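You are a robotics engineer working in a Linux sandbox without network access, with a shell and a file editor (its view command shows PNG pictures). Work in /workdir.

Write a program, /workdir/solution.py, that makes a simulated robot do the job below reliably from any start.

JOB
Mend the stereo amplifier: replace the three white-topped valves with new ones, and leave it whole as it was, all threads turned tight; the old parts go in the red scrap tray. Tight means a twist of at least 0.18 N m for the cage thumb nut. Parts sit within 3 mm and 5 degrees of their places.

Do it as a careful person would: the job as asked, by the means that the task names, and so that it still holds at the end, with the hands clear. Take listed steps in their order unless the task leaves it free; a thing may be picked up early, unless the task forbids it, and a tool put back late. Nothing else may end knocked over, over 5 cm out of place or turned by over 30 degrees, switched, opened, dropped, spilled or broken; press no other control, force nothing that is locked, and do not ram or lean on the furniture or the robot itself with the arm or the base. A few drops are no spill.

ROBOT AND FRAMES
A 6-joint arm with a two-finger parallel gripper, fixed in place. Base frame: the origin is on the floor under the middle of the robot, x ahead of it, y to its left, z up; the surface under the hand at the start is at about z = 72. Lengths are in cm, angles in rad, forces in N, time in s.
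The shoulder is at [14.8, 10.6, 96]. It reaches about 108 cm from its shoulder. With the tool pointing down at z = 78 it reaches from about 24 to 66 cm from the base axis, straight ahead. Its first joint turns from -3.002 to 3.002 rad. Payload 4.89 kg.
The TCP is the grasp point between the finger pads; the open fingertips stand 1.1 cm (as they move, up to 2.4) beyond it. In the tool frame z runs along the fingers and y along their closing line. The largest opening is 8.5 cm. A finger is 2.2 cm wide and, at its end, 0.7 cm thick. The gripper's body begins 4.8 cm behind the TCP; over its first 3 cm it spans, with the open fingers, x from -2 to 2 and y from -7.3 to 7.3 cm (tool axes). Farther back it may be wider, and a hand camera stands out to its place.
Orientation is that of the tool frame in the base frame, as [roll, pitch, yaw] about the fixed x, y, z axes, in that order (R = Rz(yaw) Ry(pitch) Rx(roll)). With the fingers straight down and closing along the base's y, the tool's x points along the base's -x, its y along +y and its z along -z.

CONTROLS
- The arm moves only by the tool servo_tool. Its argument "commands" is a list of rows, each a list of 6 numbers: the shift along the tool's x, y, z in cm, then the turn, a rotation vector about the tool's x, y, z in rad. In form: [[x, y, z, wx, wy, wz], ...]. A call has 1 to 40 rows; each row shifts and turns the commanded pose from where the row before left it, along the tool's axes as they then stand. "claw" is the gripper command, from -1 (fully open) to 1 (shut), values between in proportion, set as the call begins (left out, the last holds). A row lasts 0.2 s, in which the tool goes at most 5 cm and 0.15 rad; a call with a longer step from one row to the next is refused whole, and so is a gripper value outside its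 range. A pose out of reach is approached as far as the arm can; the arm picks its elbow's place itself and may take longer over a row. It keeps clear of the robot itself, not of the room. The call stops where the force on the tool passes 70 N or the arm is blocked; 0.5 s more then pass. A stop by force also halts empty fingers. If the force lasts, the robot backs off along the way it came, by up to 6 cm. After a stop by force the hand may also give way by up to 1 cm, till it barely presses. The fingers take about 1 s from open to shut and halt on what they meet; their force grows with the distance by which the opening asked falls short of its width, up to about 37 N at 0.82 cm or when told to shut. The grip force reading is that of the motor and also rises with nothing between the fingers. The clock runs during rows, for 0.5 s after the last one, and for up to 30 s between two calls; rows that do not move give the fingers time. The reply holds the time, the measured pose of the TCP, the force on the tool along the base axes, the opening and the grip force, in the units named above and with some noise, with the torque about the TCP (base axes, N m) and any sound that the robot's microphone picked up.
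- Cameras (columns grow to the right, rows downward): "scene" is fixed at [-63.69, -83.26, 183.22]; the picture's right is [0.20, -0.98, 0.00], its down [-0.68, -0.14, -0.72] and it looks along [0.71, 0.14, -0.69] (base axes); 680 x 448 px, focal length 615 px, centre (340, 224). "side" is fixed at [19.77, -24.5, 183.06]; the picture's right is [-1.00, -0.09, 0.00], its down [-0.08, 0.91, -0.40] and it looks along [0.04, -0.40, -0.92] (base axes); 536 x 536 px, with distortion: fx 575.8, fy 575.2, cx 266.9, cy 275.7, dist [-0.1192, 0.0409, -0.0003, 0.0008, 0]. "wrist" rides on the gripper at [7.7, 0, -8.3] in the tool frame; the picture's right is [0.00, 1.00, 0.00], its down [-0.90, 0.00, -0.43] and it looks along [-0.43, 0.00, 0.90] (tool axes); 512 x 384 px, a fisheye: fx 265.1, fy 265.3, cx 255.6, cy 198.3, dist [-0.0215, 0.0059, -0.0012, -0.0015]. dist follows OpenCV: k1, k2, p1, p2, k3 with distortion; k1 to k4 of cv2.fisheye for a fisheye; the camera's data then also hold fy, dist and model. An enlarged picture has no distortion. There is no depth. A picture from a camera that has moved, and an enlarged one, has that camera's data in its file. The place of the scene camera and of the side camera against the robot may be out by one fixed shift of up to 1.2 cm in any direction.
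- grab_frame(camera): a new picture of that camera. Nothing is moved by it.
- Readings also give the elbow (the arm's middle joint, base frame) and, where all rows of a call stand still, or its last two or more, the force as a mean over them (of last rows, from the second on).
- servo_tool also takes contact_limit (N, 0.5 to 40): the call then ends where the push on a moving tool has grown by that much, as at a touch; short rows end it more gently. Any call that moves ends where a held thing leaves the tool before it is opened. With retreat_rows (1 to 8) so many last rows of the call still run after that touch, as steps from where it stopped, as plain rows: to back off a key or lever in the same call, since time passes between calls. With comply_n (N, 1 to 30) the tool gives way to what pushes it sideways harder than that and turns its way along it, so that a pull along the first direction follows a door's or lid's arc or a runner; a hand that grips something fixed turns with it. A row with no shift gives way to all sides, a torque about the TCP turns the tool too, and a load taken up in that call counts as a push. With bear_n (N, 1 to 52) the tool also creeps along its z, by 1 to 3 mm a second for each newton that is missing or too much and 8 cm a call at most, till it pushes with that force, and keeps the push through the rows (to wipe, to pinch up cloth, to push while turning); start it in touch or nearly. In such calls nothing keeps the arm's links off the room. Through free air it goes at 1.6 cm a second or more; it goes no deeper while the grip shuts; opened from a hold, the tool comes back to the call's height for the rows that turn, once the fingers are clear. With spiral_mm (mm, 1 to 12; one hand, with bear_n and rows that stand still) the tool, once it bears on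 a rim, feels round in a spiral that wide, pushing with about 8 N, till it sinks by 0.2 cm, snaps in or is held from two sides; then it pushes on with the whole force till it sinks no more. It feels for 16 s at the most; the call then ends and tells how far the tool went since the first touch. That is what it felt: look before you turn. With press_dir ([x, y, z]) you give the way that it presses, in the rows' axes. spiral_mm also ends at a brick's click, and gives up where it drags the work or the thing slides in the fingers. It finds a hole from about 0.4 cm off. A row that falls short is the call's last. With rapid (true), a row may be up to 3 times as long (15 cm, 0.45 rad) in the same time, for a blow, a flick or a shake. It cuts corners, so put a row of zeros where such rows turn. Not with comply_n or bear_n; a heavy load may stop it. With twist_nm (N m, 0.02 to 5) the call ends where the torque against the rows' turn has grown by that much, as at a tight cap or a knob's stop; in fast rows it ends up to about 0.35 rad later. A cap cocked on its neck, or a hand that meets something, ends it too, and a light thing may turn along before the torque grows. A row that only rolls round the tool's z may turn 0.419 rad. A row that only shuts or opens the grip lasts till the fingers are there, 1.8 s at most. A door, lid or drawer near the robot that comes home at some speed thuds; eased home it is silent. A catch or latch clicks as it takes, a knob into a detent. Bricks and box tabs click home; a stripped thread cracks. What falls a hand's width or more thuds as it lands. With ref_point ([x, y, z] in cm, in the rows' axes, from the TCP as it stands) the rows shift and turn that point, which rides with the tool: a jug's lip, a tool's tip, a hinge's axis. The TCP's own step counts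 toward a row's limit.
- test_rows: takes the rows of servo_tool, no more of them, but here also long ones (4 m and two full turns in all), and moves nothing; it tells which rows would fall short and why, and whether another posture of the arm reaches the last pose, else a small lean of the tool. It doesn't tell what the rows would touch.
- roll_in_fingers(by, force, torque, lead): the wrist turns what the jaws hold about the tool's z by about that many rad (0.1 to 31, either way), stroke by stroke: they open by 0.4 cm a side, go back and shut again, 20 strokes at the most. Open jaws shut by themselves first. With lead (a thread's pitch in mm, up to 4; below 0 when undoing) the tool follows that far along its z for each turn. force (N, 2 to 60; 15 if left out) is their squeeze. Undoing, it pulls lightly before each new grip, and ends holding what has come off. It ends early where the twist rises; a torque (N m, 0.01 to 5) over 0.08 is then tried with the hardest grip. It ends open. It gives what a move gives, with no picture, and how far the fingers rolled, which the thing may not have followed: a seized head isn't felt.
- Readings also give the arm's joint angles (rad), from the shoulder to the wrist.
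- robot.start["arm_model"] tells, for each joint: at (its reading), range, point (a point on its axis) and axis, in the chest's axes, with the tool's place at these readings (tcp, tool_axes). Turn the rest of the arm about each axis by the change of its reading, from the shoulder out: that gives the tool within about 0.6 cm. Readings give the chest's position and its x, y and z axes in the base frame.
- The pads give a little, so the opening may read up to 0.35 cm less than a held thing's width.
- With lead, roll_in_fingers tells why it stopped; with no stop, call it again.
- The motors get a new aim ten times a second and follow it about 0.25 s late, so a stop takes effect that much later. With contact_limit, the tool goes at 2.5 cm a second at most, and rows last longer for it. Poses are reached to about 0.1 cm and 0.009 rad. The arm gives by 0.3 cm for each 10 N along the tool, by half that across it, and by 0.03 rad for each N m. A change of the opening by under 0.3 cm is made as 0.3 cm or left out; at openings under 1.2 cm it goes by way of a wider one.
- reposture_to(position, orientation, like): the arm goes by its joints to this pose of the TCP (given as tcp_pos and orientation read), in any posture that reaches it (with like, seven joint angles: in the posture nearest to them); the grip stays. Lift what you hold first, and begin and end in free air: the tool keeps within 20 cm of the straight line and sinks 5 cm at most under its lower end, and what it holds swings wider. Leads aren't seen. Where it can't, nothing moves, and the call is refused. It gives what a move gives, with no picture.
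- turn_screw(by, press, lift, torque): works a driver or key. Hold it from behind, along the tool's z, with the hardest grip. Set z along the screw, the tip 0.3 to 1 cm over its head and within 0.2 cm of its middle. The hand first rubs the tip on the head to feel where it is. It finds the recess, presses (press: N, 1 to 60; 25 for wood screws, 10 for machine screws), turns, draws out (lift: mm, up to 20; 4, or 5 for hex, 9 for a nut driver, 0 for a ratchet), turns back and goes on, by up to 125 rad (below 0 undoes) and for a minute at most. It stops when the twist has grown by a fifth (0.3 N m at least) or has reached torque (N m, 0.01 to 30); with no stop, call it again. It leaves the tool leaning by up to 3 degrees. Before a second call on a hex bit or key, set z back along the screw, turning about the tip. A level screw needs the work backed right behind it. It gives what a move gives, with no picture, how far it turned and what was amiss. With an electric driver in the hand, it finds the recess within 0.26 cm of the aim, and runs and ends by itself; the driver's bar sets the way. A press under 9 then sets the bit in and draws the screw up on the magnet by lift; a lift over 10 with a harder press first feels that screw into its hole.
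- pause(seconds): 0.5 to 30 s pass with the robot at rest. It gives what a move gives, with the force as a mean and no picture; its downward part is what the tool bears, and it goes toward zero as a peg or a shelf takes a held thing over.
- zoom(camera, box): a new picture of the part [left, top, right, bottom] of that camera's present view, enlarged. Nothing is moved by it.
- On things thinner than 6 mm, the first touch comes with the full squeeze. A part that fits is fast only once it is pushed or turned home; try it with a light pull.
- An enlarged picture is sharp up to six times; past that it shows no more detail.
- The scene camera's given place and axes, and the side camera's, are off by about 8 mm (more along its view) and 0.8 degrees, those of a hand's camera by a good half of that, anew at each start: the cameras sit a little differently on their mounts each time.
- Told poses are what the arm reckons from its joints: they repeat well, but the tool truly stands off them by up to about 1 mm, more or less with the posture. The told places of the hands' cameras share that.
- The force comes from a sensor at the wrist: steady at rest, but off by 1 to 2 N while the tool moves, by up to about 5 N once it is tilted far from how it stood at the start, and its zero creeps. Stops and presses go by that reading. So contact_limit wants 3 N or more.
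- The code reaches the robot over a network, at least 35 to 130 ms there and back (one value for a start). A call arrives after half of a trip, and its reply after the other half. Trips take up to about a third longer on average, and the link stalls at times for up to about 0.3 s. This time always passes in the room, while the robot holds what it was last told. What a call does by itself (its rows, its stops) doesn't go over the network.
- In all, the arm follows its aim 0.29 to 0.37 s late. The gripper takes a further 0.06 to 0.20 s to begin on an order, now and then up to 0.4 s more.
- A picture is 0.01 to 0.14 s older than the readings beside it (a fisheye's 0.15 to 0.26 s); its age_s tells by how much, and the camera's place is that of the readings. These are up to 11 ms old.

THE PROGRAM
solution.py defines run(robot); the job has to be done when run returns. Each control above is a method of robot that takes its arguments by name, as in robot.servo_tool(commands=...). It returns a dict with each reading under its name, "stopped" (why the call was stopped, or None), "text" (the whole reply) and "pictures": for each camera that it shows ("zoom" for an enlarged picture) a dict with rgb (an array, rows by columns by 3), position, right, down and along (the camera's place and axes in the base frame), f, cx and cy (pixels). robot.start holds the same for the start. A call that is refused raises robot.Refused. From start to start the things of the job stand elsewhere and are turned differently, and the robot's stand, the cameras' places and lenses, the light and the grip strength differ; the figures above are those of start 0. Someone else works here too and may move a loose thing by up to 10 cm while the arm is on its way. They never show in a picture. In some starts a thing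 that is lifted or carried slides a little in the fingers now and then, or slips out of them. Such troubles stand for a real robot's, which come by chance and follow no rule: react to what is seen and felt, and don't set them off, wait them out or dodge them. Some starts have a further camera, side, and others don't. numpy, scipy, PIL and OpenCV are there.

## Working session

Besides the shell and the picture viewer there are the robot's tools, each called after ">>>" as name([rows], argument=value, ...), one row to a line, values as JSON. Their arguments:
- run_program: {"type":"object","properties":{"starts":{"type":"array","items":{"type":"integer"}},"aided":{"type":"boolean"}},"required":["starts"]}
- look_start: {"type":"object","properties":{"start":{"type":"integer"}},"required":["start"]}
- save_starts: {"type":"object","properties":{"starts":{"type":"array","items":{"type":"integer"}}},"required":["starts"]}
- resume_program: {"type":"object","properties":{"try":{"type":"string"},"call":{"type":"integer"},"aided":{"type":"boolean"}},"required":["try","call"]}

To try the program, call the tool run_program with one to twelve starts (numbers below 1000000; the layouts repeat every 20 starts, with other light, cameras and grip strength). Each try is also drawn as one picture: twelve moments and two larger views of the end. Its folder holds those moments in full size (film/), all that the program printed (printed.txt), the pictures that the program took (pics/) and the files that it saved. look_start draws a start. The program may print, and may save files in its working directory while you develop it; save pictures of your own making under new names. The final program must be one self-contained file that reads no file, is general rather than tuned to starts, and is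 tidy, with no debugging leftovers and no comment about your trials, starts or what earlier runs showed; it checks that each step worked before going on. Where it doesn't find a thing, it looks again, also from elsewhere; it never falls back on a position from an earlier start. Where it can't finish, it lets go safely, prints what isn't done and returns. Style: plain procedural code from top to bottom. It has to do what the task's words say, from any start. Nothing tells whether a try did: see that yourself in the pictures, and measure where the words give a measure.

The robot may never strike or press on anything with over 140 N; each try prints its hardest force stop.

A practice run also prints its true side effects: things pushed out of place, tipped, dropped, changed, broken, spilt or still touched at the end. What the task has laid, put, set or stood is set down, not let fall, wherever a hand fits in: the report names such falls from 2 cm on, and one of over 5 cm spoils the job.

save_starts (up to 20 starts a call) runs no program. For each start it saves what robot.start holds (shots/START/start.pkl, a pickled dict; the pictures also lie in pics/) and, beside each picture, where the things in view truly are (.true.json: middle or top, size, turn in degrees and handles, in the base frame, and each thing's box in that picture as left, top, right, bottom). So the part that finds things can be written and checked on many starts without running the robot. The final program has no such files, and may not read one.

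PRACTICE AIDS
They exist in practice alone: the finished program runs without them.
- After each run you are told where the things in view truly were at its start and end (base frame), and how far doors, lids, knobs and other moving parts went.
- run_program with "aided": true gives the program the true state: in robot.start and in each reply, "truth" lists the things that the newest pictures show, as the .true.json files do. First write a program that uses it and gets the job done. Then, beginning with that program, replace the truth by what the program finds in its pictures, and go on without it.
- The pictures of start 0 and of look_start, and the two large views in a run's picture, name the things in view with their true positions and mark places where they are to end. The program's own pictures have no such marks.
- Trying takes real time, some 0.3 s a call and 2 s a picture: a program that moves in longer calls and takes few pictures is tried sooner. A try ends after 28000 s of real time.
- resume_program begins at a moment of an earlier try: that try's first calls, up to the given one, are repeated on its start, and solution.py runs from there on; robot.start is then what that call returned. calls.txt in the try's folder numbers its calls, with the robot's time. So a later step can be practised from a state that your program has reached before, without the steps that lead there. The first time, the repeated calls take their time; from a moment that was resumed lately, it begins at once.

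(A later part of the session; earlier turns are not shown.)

View /workdir/v/a.png

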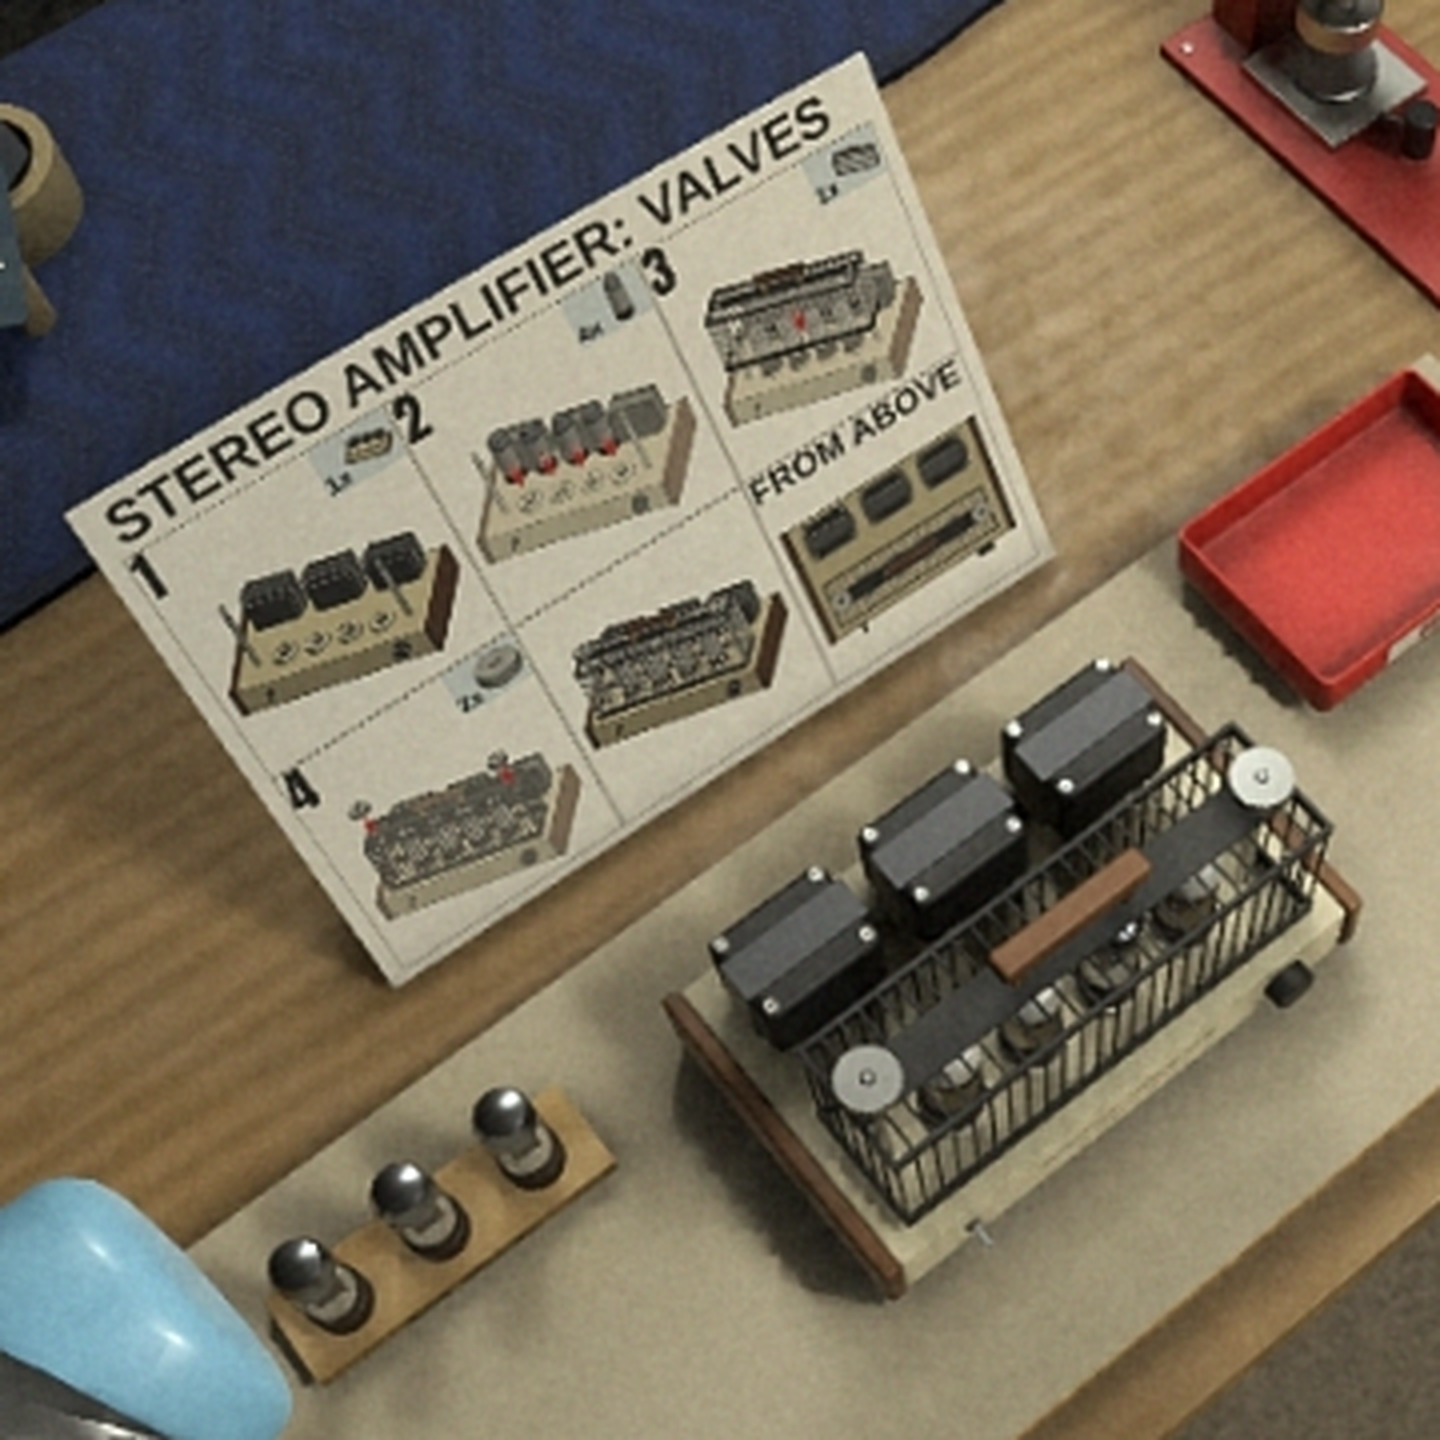

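View /workdir/v/scene0.png

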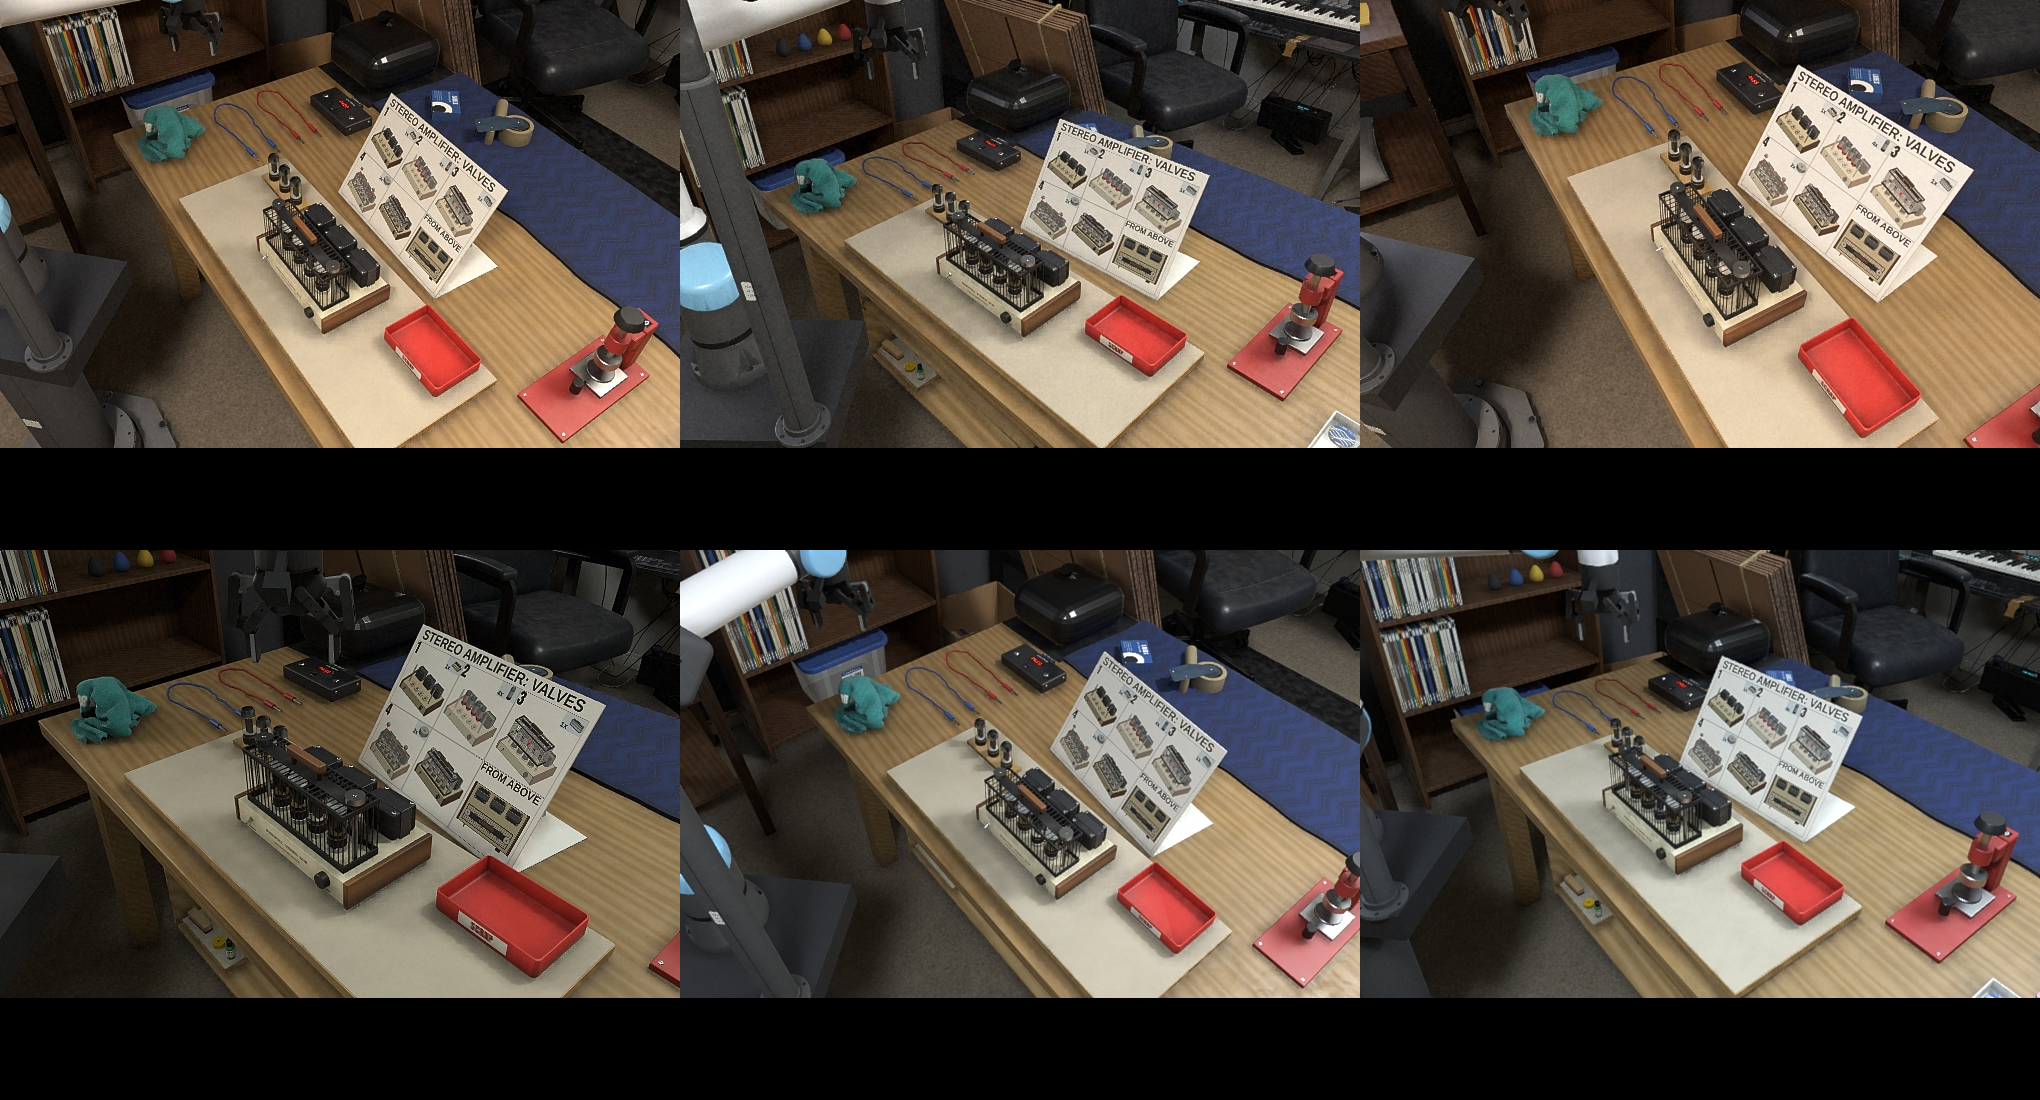

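View /workdir/v/scene12.png

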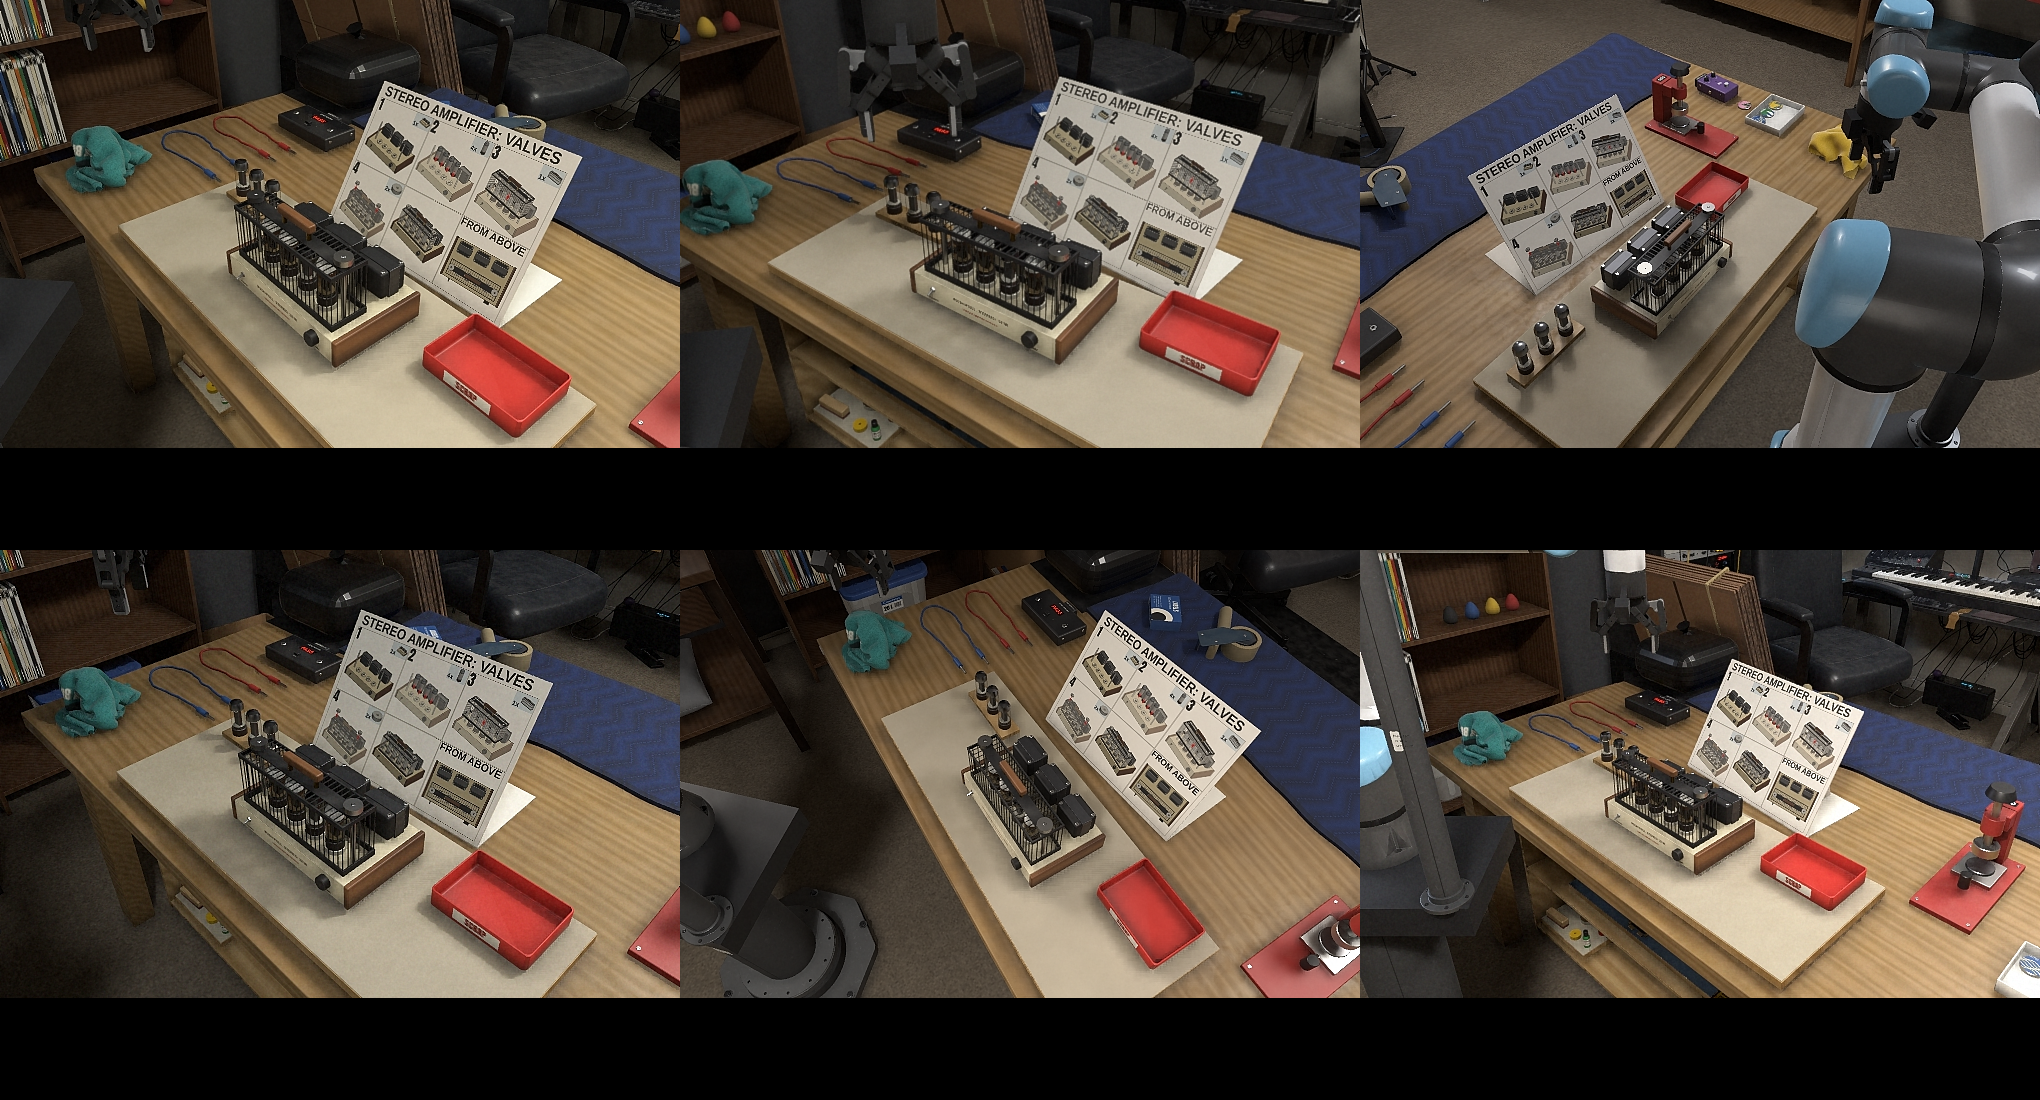

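```bash
cd /workdir; mkdir -p dev; cat > dev/xlib.py <<'E'
import numpy as np, cv2, pickle, json, time
from scipy.spatial.transform import Rotation as Rot
S={'n':0}
def note(r,tag=''):
    S['r']=r; S['p']=np.array(r['tcp_pos'],float); S['R']=Rot.from_euler('xyz',r['orientation']).as_matrix()
    print(tag,'t',r['time'],'p',r['tcp_pos'],'o',r['orientation'],'F',r['force'],'T',r['torque'],'w',r['width'],r['finger_force'],'stop',r['stopped'],'pics',list(r.get('pictures',{}) or {}), 'q',r['joint angles'])
    return r
def down(a):
    return np.array([[np.cos(a),np.sin(a),0],[np.sin(a),-np.cos(a),0],[0,0,-1.]]).T
def rows_to(p,R,step=4.5,turn=0.14):
    p0,R0=S['p'],S['R']
    w=Rot.from_matrix(R0.T@R).as_rotvec()
    n=int(max(1,np.ceil(np.linalg.norm(p-p0)/step),np.ceil(np.linalg.norm(w)/turn)))
    rows=[]
    for i in range(n):
        Ri=R0@Rot.from_rotvec(w*i/n).as_matrix()
        rows.append([*map(float,Ri.T@(p-p0)/n),*map(float,w/n)])
    return rows
def go(robot,p,R=None,step=4.5,still=0,tag='go',**k):
    p=np.array(p,float); R=S['R'] if R is None else R
    rows=rows_to(p,R,step)+[[0.]*6]*still
    while len(rows)>40:
        note(robot.servo_tool(commands=rows[:40],**k)); rows=rows[40:]
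    r=note(robot.servo_tool(commands=rows,**k),tag)
    print('    err',(S['p']-p).round(2),Rot.from_matrix(R.T@S['R']).as_rotvec().round(4))
    return r
def keep(pic,name):
    pickle.dump((pic,S['p'],S['R']),open(name+'.pkl','wb'))
    cv2.imwrite(name+'.png',pic['rgb'][:,:,::-1])
def grab(robot,name,cam='wrist'):
    r=robot.grab_frame(camera=cam); S['g']=r; keep(r['pictures'][cam],name); return r['pictures'][cam]
def project(pic,P):
    d=np.atleast_2d(P)-pic['position']
    x,y,z=d@pic['right'],d@pic['down'],d@pic['along']
    fy=pic.get('fy',pic['f'])
    if pic.get('model')=='fisheye':
        r=np.hypot(x,y); t=np.arctan2(r,z); k=pic['dist']
        td=t*(1+k[0]*t**2+k[1]*t**4+k[2]*t**6+k[3]*t**8)
        u,v=x*td/r,y*td/r
    else: u,v=x/z,y/z
    return np.stack([pic['f']*u+pic['cx'],fy*v+pic['cy']],-1)
def zoom(robot,name,box,cam='wrist'):
    r=robot.zoom(camera=cam,box=[int(b) for b in box]); p=r['pictures']['zoom']; keep(p,name)
    print('zoom',name,box,{k:(v.shape if k=='rgb' else v) for k,v in p.items()})
    return p
def zoom_at(robot,name,P,half=43):
    pic=dict(S['wr']); 
    pic['position']=S['p']+S['R']@S['cp']
    for k in('right','down','along'): pic[k]=S['R']@S['c'+k]
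    u,v=project(pic,np.array(P,float))[0]
    u=np.clip(u,half,512-half); v=np.clip(v,half,384-half)
    return zoom(robot,name,[u-half,v-half,u+half,v+half])
def init(robot):
    note(robot.start,'start')
    w=robot.start.get('pictures',{}).get('wrist') or robot.grab_frame(camera='wrist')['pictures']['wrist']
    S['wr']=w; S['cp']=S['R'].T@(w['position']-S['p'])
    for k in('right','down','along'): S['c'+k]=S['R'].T@w[k]
E
cat > dev/e1.py <<'E'
def run(robot):
    init(robot)
    print(robot.start.keys())
    C=np.array([22.65,-60.8,0]); a=np.radians(-135)
    ex=np.array([np.cos(a),np.sin(a),0]); ey=np.array([-np.sin(a),np.cos(a),0]); ez=np.array([0,0,1.])
    W=lambda x,y,z:C+x*ex+y*ey+z*ez
    r=go(robot,W(0,0,115),down(a-np.pi/2))
    print(r['text']); print(r.keys())
    grab(robot,'a0'); print(S['g']['text']); print(S['g'].keys())
    zoom(robot,'a0z',[128,60,384,252])
    go(robot,W(-10.8,0,100),down(a-np.pi/2),still=2)
    grab(robot,'a1'); zoom_at(robot,'a1z',W(-10.8,0,91))
    zoom_at(robot,'a1y',W(-6.9,0,88),60)
    go(robot,W(-32,10,103),down(a-np.pi/2),still=2)
    go(robot,W(-29,10,92),down(a-np.pi/2),still=2)
    grab(robot,'a2'); zoom_at(robot,'a2z',[51.3,-48.4,80],70)
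    go(robot,W(-29,10,110),down(a-np.pi/2),still=2)
    go(robot,W(0,14,118),down(a-np.pi/2),still=2)
    grab(robot,'a3'); zoom(robot,'a3z',[100,100,400,330])
    go(robot,W(0,0,105),down(a),still=2)
    grab(robot,'a4'); zoom(robot,'a4z',[128,60,384,252])
E
cat dev/xlib.py dev/e1.py > solution.py
```

```text
(no output)
```

>>> run_program(starts=[0], aided=true)

```text
start 0: the program ran to its end; ended at 18 s after 18 calls; force stops 0; side effects: none; picture: runs/002_start0/film.png
truly, at the start (base frame, cm): valve cage middle [22.6, -60.8, 86.4], turned -135.0 degrees; mirror-topped valve middle [55.2, -44.5, 79.6], turned -135.0 degrees; mirror-topped valve middle [51.3, -48.4, 79.6], turned -135.0 degrees; mirror-topped valve middle [21.0, -62.4, 84.4], turned -135.0 degrees; mirror-topped valve middle [47.4, -52.3, 79.6], turned -135.0 degrees; cage thumb nut middle [30.3, -53.2, 90.6], turned -135.0 degrees; cage thumb nut middle [15.0, -68.4, 90.6], turned -135.0 degrees; white-topped valve middle [27.5, -55.9, 84.4], turned -135.0 degrees; white-topped valve middle [24.3, -59.2, 84.4], turned -135.0 degrees; white-topped valve middle [17.8, -65.7, 84.4], turned -135.0 degrees; scrap top [9.6, -90.2, 75.2], turned -135.0 degrees; blue lead plug middle [68.4, -33.4, 72.7], turned 137.0 degrees; teal band t-shirt middle [69.3, -8.4, 75.1], its own corners (two of the hem, then the upper outer ends) [[64.6, -13.2, 72.2], [68.4, -8.8, 72.1], [78.6, -12.9, 72.1], [60.2, -6.9, 72.1]], the middle of its top edge [77.1, -1.9, 72.2], 21% lying open; blue lead plug middle [73.3, -38.4, 72.7], turned -46.0 degrees; blue jack lead middle [81.7, -25.2, 72.4]
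truly, at the end (base frame, cm): valve cage middle [22.6, -60.8, 86.4], turned -135.0 degrees; mirror-topped valve middle [55.2, -44.5, 79.6], turned -135.0 degrees; mirror-topped valve middle [51.3, -48.4, 79.6], turned -135.0 degrees; mirror-topped valve middle [21.0, -62.4, 84.4], turned -135.0 degrees; mirror-topped valve middle [47.4, -52.3, 79.6], turned -135.0 degrees; cage thumb nut middle [30.3, -53.2, 90.6], turned -135.0 degrees; cage thumb nut middle [15.0, -68.4, 90.6], turned -135.0 degrees; white-topped valve middle [27.5, -55.9, 84.4], turned -135.0 degrees; white-topped valve middle [24.3, -59.2, 84.4], turned -135.0 degrees; white-topped valve middle [17.8, -65.7, 84.4], turned -135.0 degrees; scrap top [9.6, -90.2, 75.2], turned -135.0 degrees; stereo amplifier middle [25.1, -63.3, 83.1], turned -135.0 degrees; beige repair board middle [24.8, -62.9, 74.0], turned -135.0 degrees; leaflet middle [48.1, -82.7, 85.3], turned -137.0 degrees; red scrap tray middle [9.6, -90.2, 76.5], turned -135.0 degrees
at64(146.95052099696863), np.float64(117.16695929218619), np.float64(266.95052099696863), np.float64(237.1669592921862)] {'position': array([ 24.92, -47.65, 108.3 ]), 'right': array([7.094e-01, 7.048e-01, 5.000e-04]), 'down': array([ 0.6362, -0.6406,  0.4299]), 'along': array([ 0.3033, -0.3047, -0.9029]), 'f': 1028.0, 'cx': 470.0, 'cy': 349.3, 'age_s': 0.159, 'rgb': (512, 512, 3)}
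go t 7.8 p [52.35, -45.2, 103.0] o [-3.14, -0.002, 2.361] F [-0.8, -0.6, -0.6] T [0.1, -0.12, -0.01] w 8.5 0.0 stop None pics [] q [-0.981, 0.363, 0.0, 1.426, 1.789, 1.573, -0.201]
    err [0.   0.04 0.  ] [ 0.0016  0.002  -0.0048]
go t 9.4 p [50.25, -47.37, 92.02] o [-3.138, 0.0, 2.354] F [-0.7, -0.3, -0.4] T [0.06, -0.1, 0.0] w 8.5 0.0 stop None pics [] q [-1.026, 0.452, 0.0, 1.595, 2.049, 1.573, -0.239]
    err [ 0.02 -0.01  0.02] [0.0036 0.     0.0022]
zoom a2z [np.float64(186.3450791381366), np.float64(122.79037032494315), np.float64(326.3450791381366), np.float64(262.7903703249432)] {'position': array([ 44.81, -41.96, 100.34]), 'right': array([ 0.7096,  0.7046, -0.0024]), 'down': array([ 0.6368, -0.6398,  0.4304]), 'along': array([ 0.3017, -0.3069, -0.9027]), 'f': 916.5, 'cx': 254.2, 'cy': 279.9, 'age_s': 0.185, 'rgb': (512, 512, 3)}
go t 11.5 p [50.14, -47.38, 109.98] o [-3.141, 0.0, 2.355] F [-0.7, 0.1, -0.7] T [0.0, -0.1, 0.0] w 8.5 0.1 stop None pics [] q [-1.03, 0.34, 0.0, 1.278, 1.62, 1.571, -0.241]
    err [-0.09 -0.02 -0.02] [0.0006 0.     0.0012]
go t 13.9 p [32.55, -70.71, 117.87] o [3.138, 0.001, 2.354] F [-0.2, 0.1, -0.7] T [-0.01, -0.03, -0.01] w 8.5 0.0 stop None pics [] q [-1.391, 0.707, 0.0, 0.506, 1.213, 1.567, -0.606]
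    err [ 0.   -0.01 -0.13] [-0.0036 -0.001   0.0022]
zoom a3z [100, 100, 400, 330] {'position': array([ 27.03, -65.3 , 126.18]), 'right': array([0.7088, 0.7054, 0.0037]), 'down': array([ 0.635 , -0.6403,  0.4323]), 'along': array([ 0.3073, -0.3041, -0.9017]), 'f': 357.3, 'cx': 268.4, 'cy': 222.7, 'age_s': 0.176, 'rgb': (512, 512, 3)}
go t 17.5 p [22.62, -60.88, 105.05] o [-3.14, 0.0, -2.353] F [-1.0, -0.2, -1.0] T [0.05, -0.14, 0.0] w 8.5 0.0 stop None pics [] q [-1.518, 0.312, 0.0, 1.442, 1.758, 1.569, -2.307]
    err [-0.03 -0.08  0.05] [ 0.0016 -0.     -0.0032]
zoom a4z [128, 60, 384, 252] {'position': array([ 17.16, -66.35, 113.38]), 'right': array([-0.7086,  0.7056, -0.0017]), 'down': array([0.6362, 0.6399, 0.431 ]), 'along': array([ 0.3052,  0.3043, -0.9024]), 'f': 431.7, 'cx': 254.8, 'cy': 345.6, 'age_s': 0.186, 'rgb': (512, 512, 3)}
```

```bash
cd /workdir; ls runs/002_start0 runs/002_start0/pics; head -c 3000 runs/002_start0/printed.txt; cat runs/002_start0/calls.txt | cut -c1-200; cat > dev/mont.py <<'E'
import sys
from PIL import Image, ImageDraw
out,cols,size=sys.argv[1],int(sys.argv[2]),int(sys.argv[3]); fs=sys.argv[4:]
ims=[Image.open(f).convert('RGB') for f in fs]
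ims=[im.resize((size,int(size*im.height/im.width)),Image.LANCZOS) for im in ims]
h=max(im.height for im in ims); rows=(len(ims)+cols-1)//cols
W=Image.new('RGB',(cols*size,rows*h))
for i,im in enumerate(ims):
    ImageDraw.Draw(im).text((3,3),fs[i].split('/')[-1] if len(set(f.split('/')[-1] for f in fs))>1 else fs[i],fill=(255,255,0)); W.paste(im,((i%cols)*size,(i//cols)*h))
W.save(out)
E
cd runs/002_start0; python3 ../../dev/mont.py ../../v/a.png 3 560 a0z.png a1.png a1z.png a1y.png a2.png a2z.png a3z.png a4.png a4z.png
```

```text
runs/002_start0:
a0.pkl
a0.png
a0z.pkl
a0z.png
a1.pkl
a1.png
a1y.pkl
a1y.png
a1z.pkl
a1z.png
a2.pkl
a2.png
a2z.pkl
a2z.png
a3.pkl
a3.png
a3z.pkl
a3z.png
a4.pkl
a4.png
a4z.pkl
a4z.png
calls.txt
film
film.png
pics
printed.txt
solution.py

runs/002_start0/pics:
000_scene.json
000_scene.png
000_side.json
000_side.png
000_wrist.json
000_wrist.png
002_wrist.json
002_wrist.png
003_zoom.json
003_zoom.png
006_wrist.json
006_wrist.png
007_zoom.json
007_zoom.png
008_zoom.json
008_zoom.png
011_wrist.json
011_wrist.png
012_zoom.json
012_zoom.png
016_wrist.json
016_wrist.png
017_zoom.json
017_zoom.png
020_wrist.json
020_wrist.png
021_zoom.json
021_zoom.png
start t 0.0 p [58.46, -26.23, 109.79] o [3.14, -0.002, -3.14] F [0.1, -0.2, 0.0] T [0.03, 0.01, 0.0] w 8.5 0.1 stop None pics ['scene', 'wrist', 'side'] q [-0.695, 0.192, 0.0, 1.473, 1.663, 1.571, -0.695]
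dict_keys(['stopped', 'text', 'time', 'tcp_pos', 'orientation', 'force', 'torque', 'width', 'finger_force', 'joint angles', 'elbow', 'chest position', 'chest axes', 'truth', 'pictures', 'arm_model'])
go t 3.1 p [22.47, -60.78, 115.01] o [3.141, 0.0, 2.354] F [-0.9, -0.3, -0.8] T [0.03, -0.1, 0.0] w 8.5 0.0 stop None pics [] q [-1.52, 0.295, 0.0, 1.21, 1.506, 1.571, -0.731]
    err [-0.18  0.02  0.01] [-0.0006 -0.      0.0022]
time: 3.1
tcp_pos: [22.47, -60.78, 115.01]
orientation: [3.141, 0.0, 2.354]
force: [-0.9, -0.3, -0.8]
torque: [0.03, -0.1, 0.0]
width: 8.5
finger_force: 0.0
joint angles: [-1.52, 0.295, 0.0, 1.21, 1.506, 1.571, -0.731]
elbow: [7.31, -12.29, 136.71]
joints allow a turn about the tool's z of: [3.665, -2.269]
chest position: [-0.02, -0.03, 96.0]
chest axes: [[1.0, -0.0001, 0.0001], [0.0001, 1.0, 0.0001], [-0.0001, -0.0001, 1.0]]
dict_keys(['stopped', 'text', 'time', 'tcp_pos', 'orientation', 'force', 'torque', 'width', 'finger_force', 'joint angles', 'elbow', "joints allow a turn about the tool's z of", 'chest position', 'chest axes', 'truth', 'pictures'])
taken
dict_keys(['stopped', 'text', 'taken', 'truth', 'pictures'])
zoom a0z [128, 60, 384, 252] {'position': array([ 17.06, -55.32, 123.3 ]), 'right': array([ 7.094e-01,  7.048e-01, -5.000e-04]), 'down': array([ 0.6366, -0.6403,  0.4299]), 'along': array([ 0.3027, -0.3053, -0.9029]), 'f': 431.7, 'cx': 254.8, 'cy': 345.6, 'age_s': 0.165, 'rgb': (512, 512, 3)}
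go t 5.3 p [30.38, -53.08, 99.95] o [3.141, 0.0, 2.354] F [-0.5, 0.1, -0.9] T [-0.02, -0.05, 0.0] w 8.5 0.0 stop None pics [] q [-1.372, 0.236, 0.0, 1.677, 1.913, 1.571, -0.583]
    err [ 0.09  0.08 -0.05] [-0.0006 -0.      0.0022]
zoom a1z [np.float64(210.7931281438884), np.float64(148.66491002843645), np.float64(296.7931281438884), np.float64(234.66491002843645)] {'position': array([ 24.92, -47.65, 108.3 ]), 'right': array([7.094e-01, 7.048e-01, 5.000e-04]), 'down': array([ 0.6362, -0.6406,  0.4299]), 'along': array([ 0.3033, -0.3047, -0.9029]), 'f': 1541.3, 'cx': 271.6, 'cy': 299.8, 'age_s': 0.179, 'rgb': (512, 512, 3)}
zoom a1y [np.float64(146.95052099696863), np.float64(117.16695929218619), np.float64(266.95052099696863), np.float64(237.1669592921862)] {'position': array([ 24.92, -47.65, 108.3 ]), 'right': array([7.094e-01, 7.048e-01, 5.000e-04]), 'down': array([ 0.6362, -0.6406,  0.4299]), 'along': array([ 0.3033, -0.3047, -0.9029]), 'f': 1028.0, 'cx': 470.0, 'cy': 349.3, 'age_s': 0.159, 'rgb': (512, 512, 3)}
go t 7.8 p [52.35, -45.2, 103.0] o [-3.14, -0.002, 2.361] F [-0.8, -0.6, -0.6] T [0.1, -0.12, -0.01] w 8.5 0.0 stop None pics [] q [-0.981, 0.363, 0.0, 1.426, 1.789, 1.573, -0.201]
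    err [0.   0.04 0.  ] [ 0.0016  0.002  -0.0048]
go t 9.4 p [50.25, -47.37, 92.02] o [-3.138, 0.0, 2.354] F [-0.7, -0.3, -0.4] T1 3.1 s servo_tool
2 3.1 s grab_frame
3 3.2 s zoom
4 5.3 s servo_tool
5 5.3 s grab_frame
6 5.4 s zoom
7 5.5 s zoom
8 7.8 s servo_tool
9 9.4 s servo_tool
10 9.5 s grab_frame
11 9.6 s zoom
12 11.5 s servo_tool
13 13.9 s servo_tool
14 14.0 s grab_frame
15 14.0 s zoom
16 17.5 s servo_tool
17 17.6 s grab_frame
18 17.7 s zoom
```

View /workdir/v/a.png

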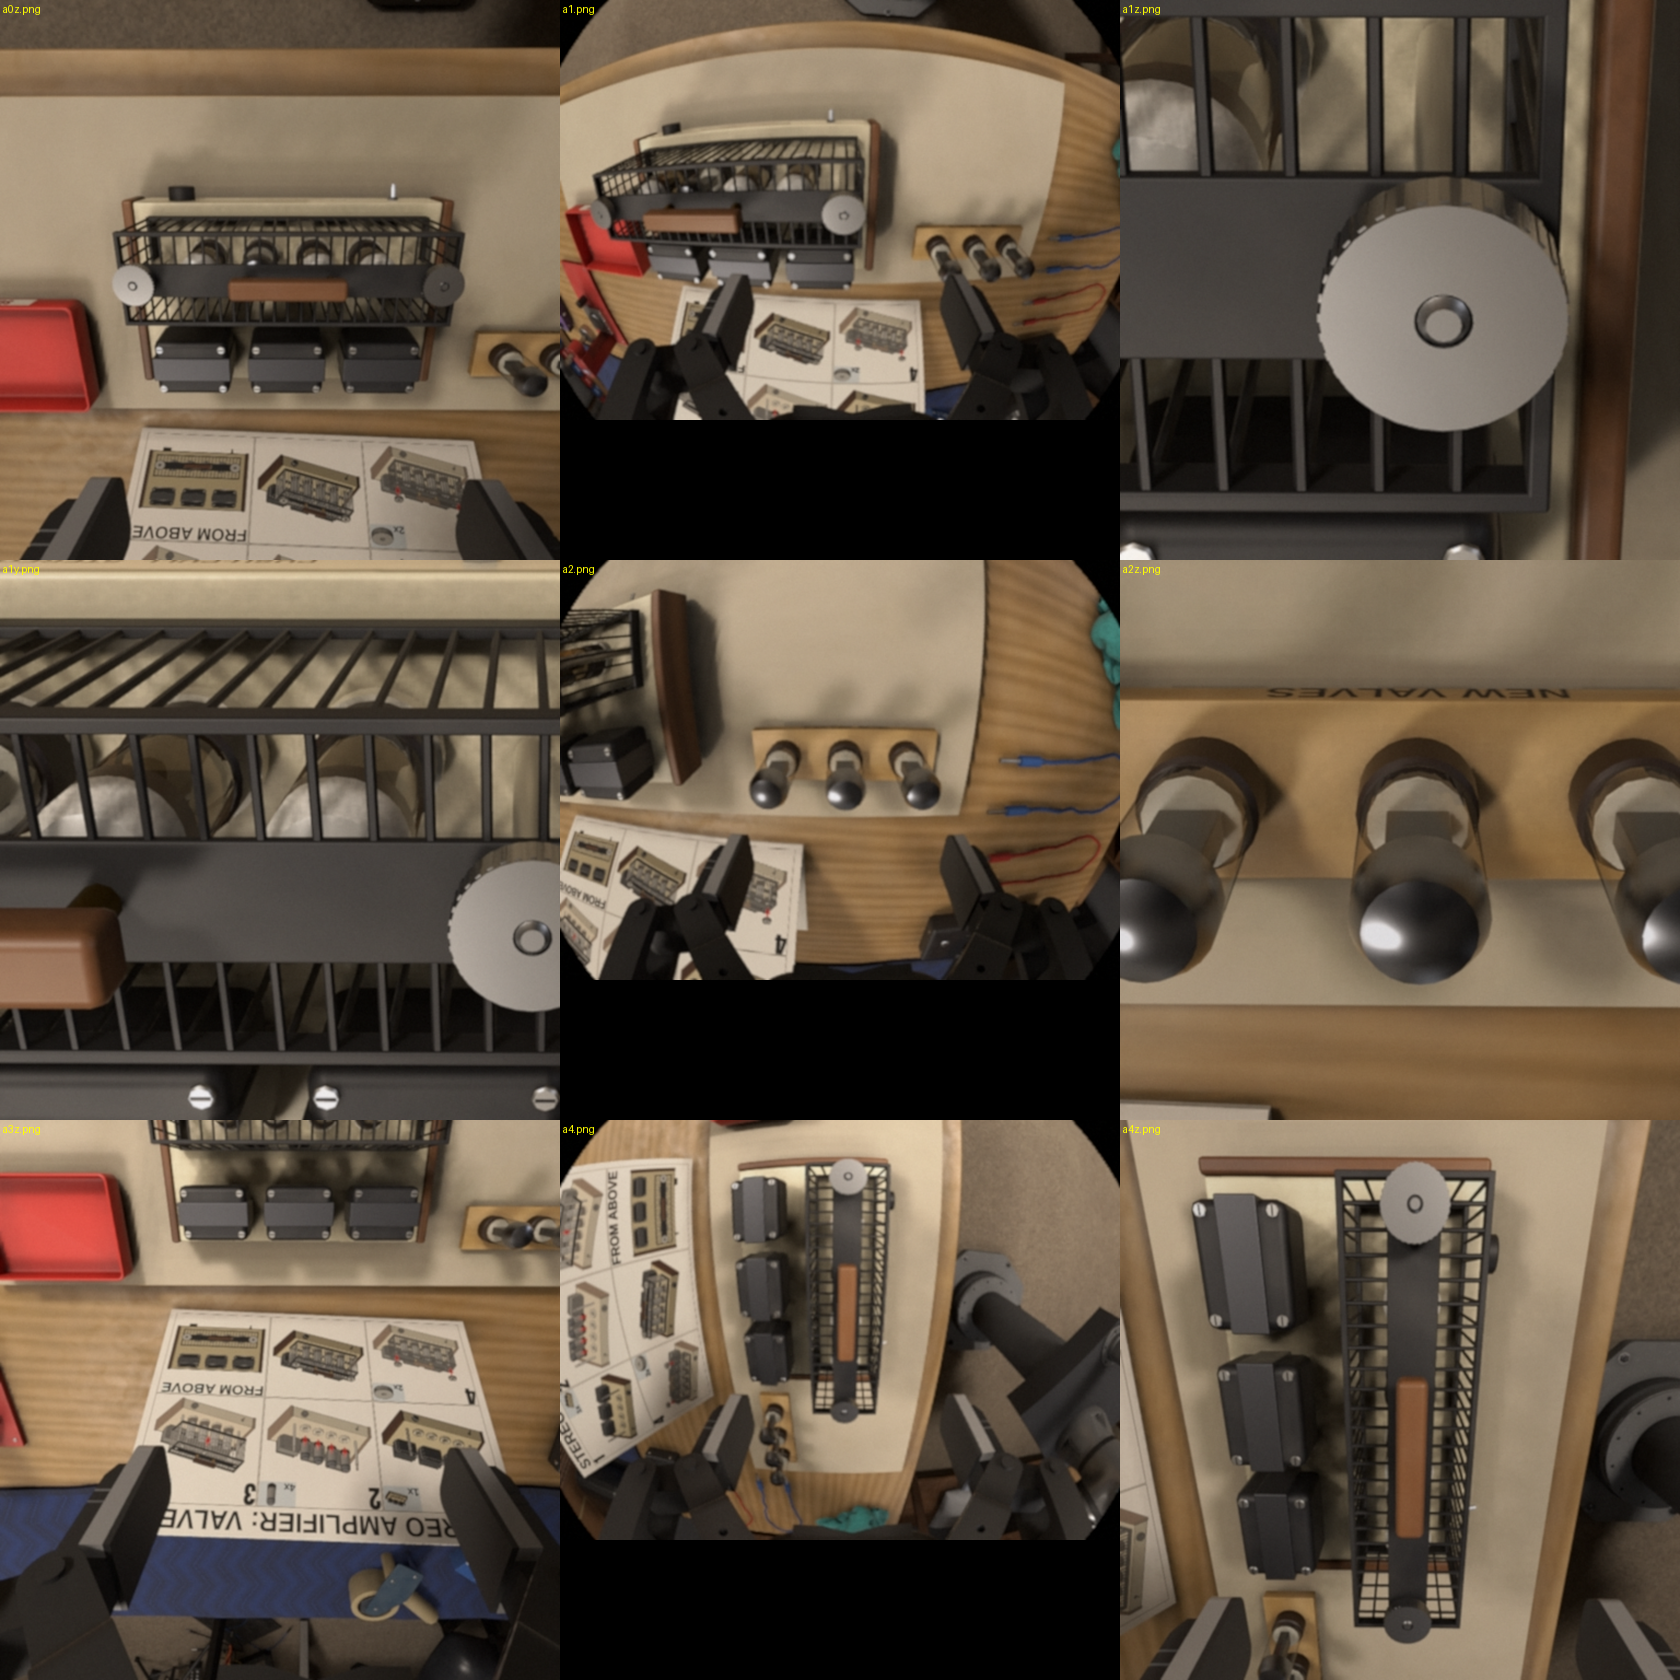

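```bash
cd /workdir; python3 - <<'E'
s=open('dev/xlib.py').read()
s=s.replace("""    print('zoom',name,box,{k:(v.shape if k=='rgb' else v) for k,v in p.items()})\n""","")
s=s.replace(""",'pics',list(r.get('pictures',{}) or {}), 'q',r['joint angles'])""",""",'q6',r['joint angles'][-1], extra(r))""")
s=s.replace("""    print('    err',(S['p']-p).round(2),Rot.from_matrix(R.T@S['R']).as_rotvec().round(4))\n""","")
s+='''
KNOWN=('time','tcp_pos','orientation','force','torque','width','finger_force','joint angles','elbow','joints allow','chest')
def extra(r): return [l for l in r['text'].split('\\n') if not l.startswith(KNOWN)]
def claw(w): return float(np.clip(1-2*w/8.5,-1,1))
def grip(robot,c,n=1,tag='grip'): return note(robot.servo_tool(commands=[[0.]*6]*n,claw=c),tag)
def settle(robot,p,R=None,**k):
    go(robot,p,R,still=2,**k)
    for i in range(2):
        if np.linalg.norm(S['p']-p)>0.03: go(robot,p,R,still=1,tag='  fix')
def truth(robot,words=('valve','nut','amp')):
    r=robot.grab_frame(camera='side'); 
    for t in r['truth'] if isinstance(r['truth'],list) else r['truth']['things']:
        if words is None or any(w in t['name'] for w in words): print('   T',{k:v for k,v in t.items() if k!='box'})
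C=np.array([22.65,-60.8,0]); a=np.radians(-135)
ex=np.array([np.cos(a),np.sin(a),0]); ey=np.array([-np.sin(a),np.cos(a),0]); ez=np.array([0,0,1.])
W=lambda x,y,z:C+x*ex+y*ey+z*ez
'''
open('dev/xlib.py','w').write(s)
E
cat > dev/e2.py <<'E'
def run(robot):
    init(robot)
    go(robot,W(-25,-5,105),down(a-np.pi/2))
    go(robot,W(-25,-5,80),down(a-np.pi/2))
    for w in (8.5,6,4.5,3.6,2.8,1.5,0):
        go(robot,W(-25,-5,77.8),claw=claw(w),still=3)
        note(robot.servo_tool(commands=[[0,0,0.1,0,0,0]]*25,contact_limit=4),'touch %s'%w)
    go(robot,W(-25,-5,105),claw=claw(4.5))
    truth(robot,None)
    settle(robot,W(-10.8,0,96),down(a-np.pi/2))
    settle(robot,W(-10.8,0,92.5),down(a-np.pi/2))
    grab(robot,'b0'); zoom_at(robot,'b0z',W(-10.8,0,91),60)
    for i in range(5):
        r=note(robot.roll_in_fingers(by=-6.28,lead=-1.0,force=30,torque=1.0),'roll')
        zoom_at(robot,'b%dz'%(i+1),W(-10.8,0,91),60)
        truth(robot,('nut',))
E
cat dev/xlib.py dev/e2.py > solution.py
```

```text
(no output)
```

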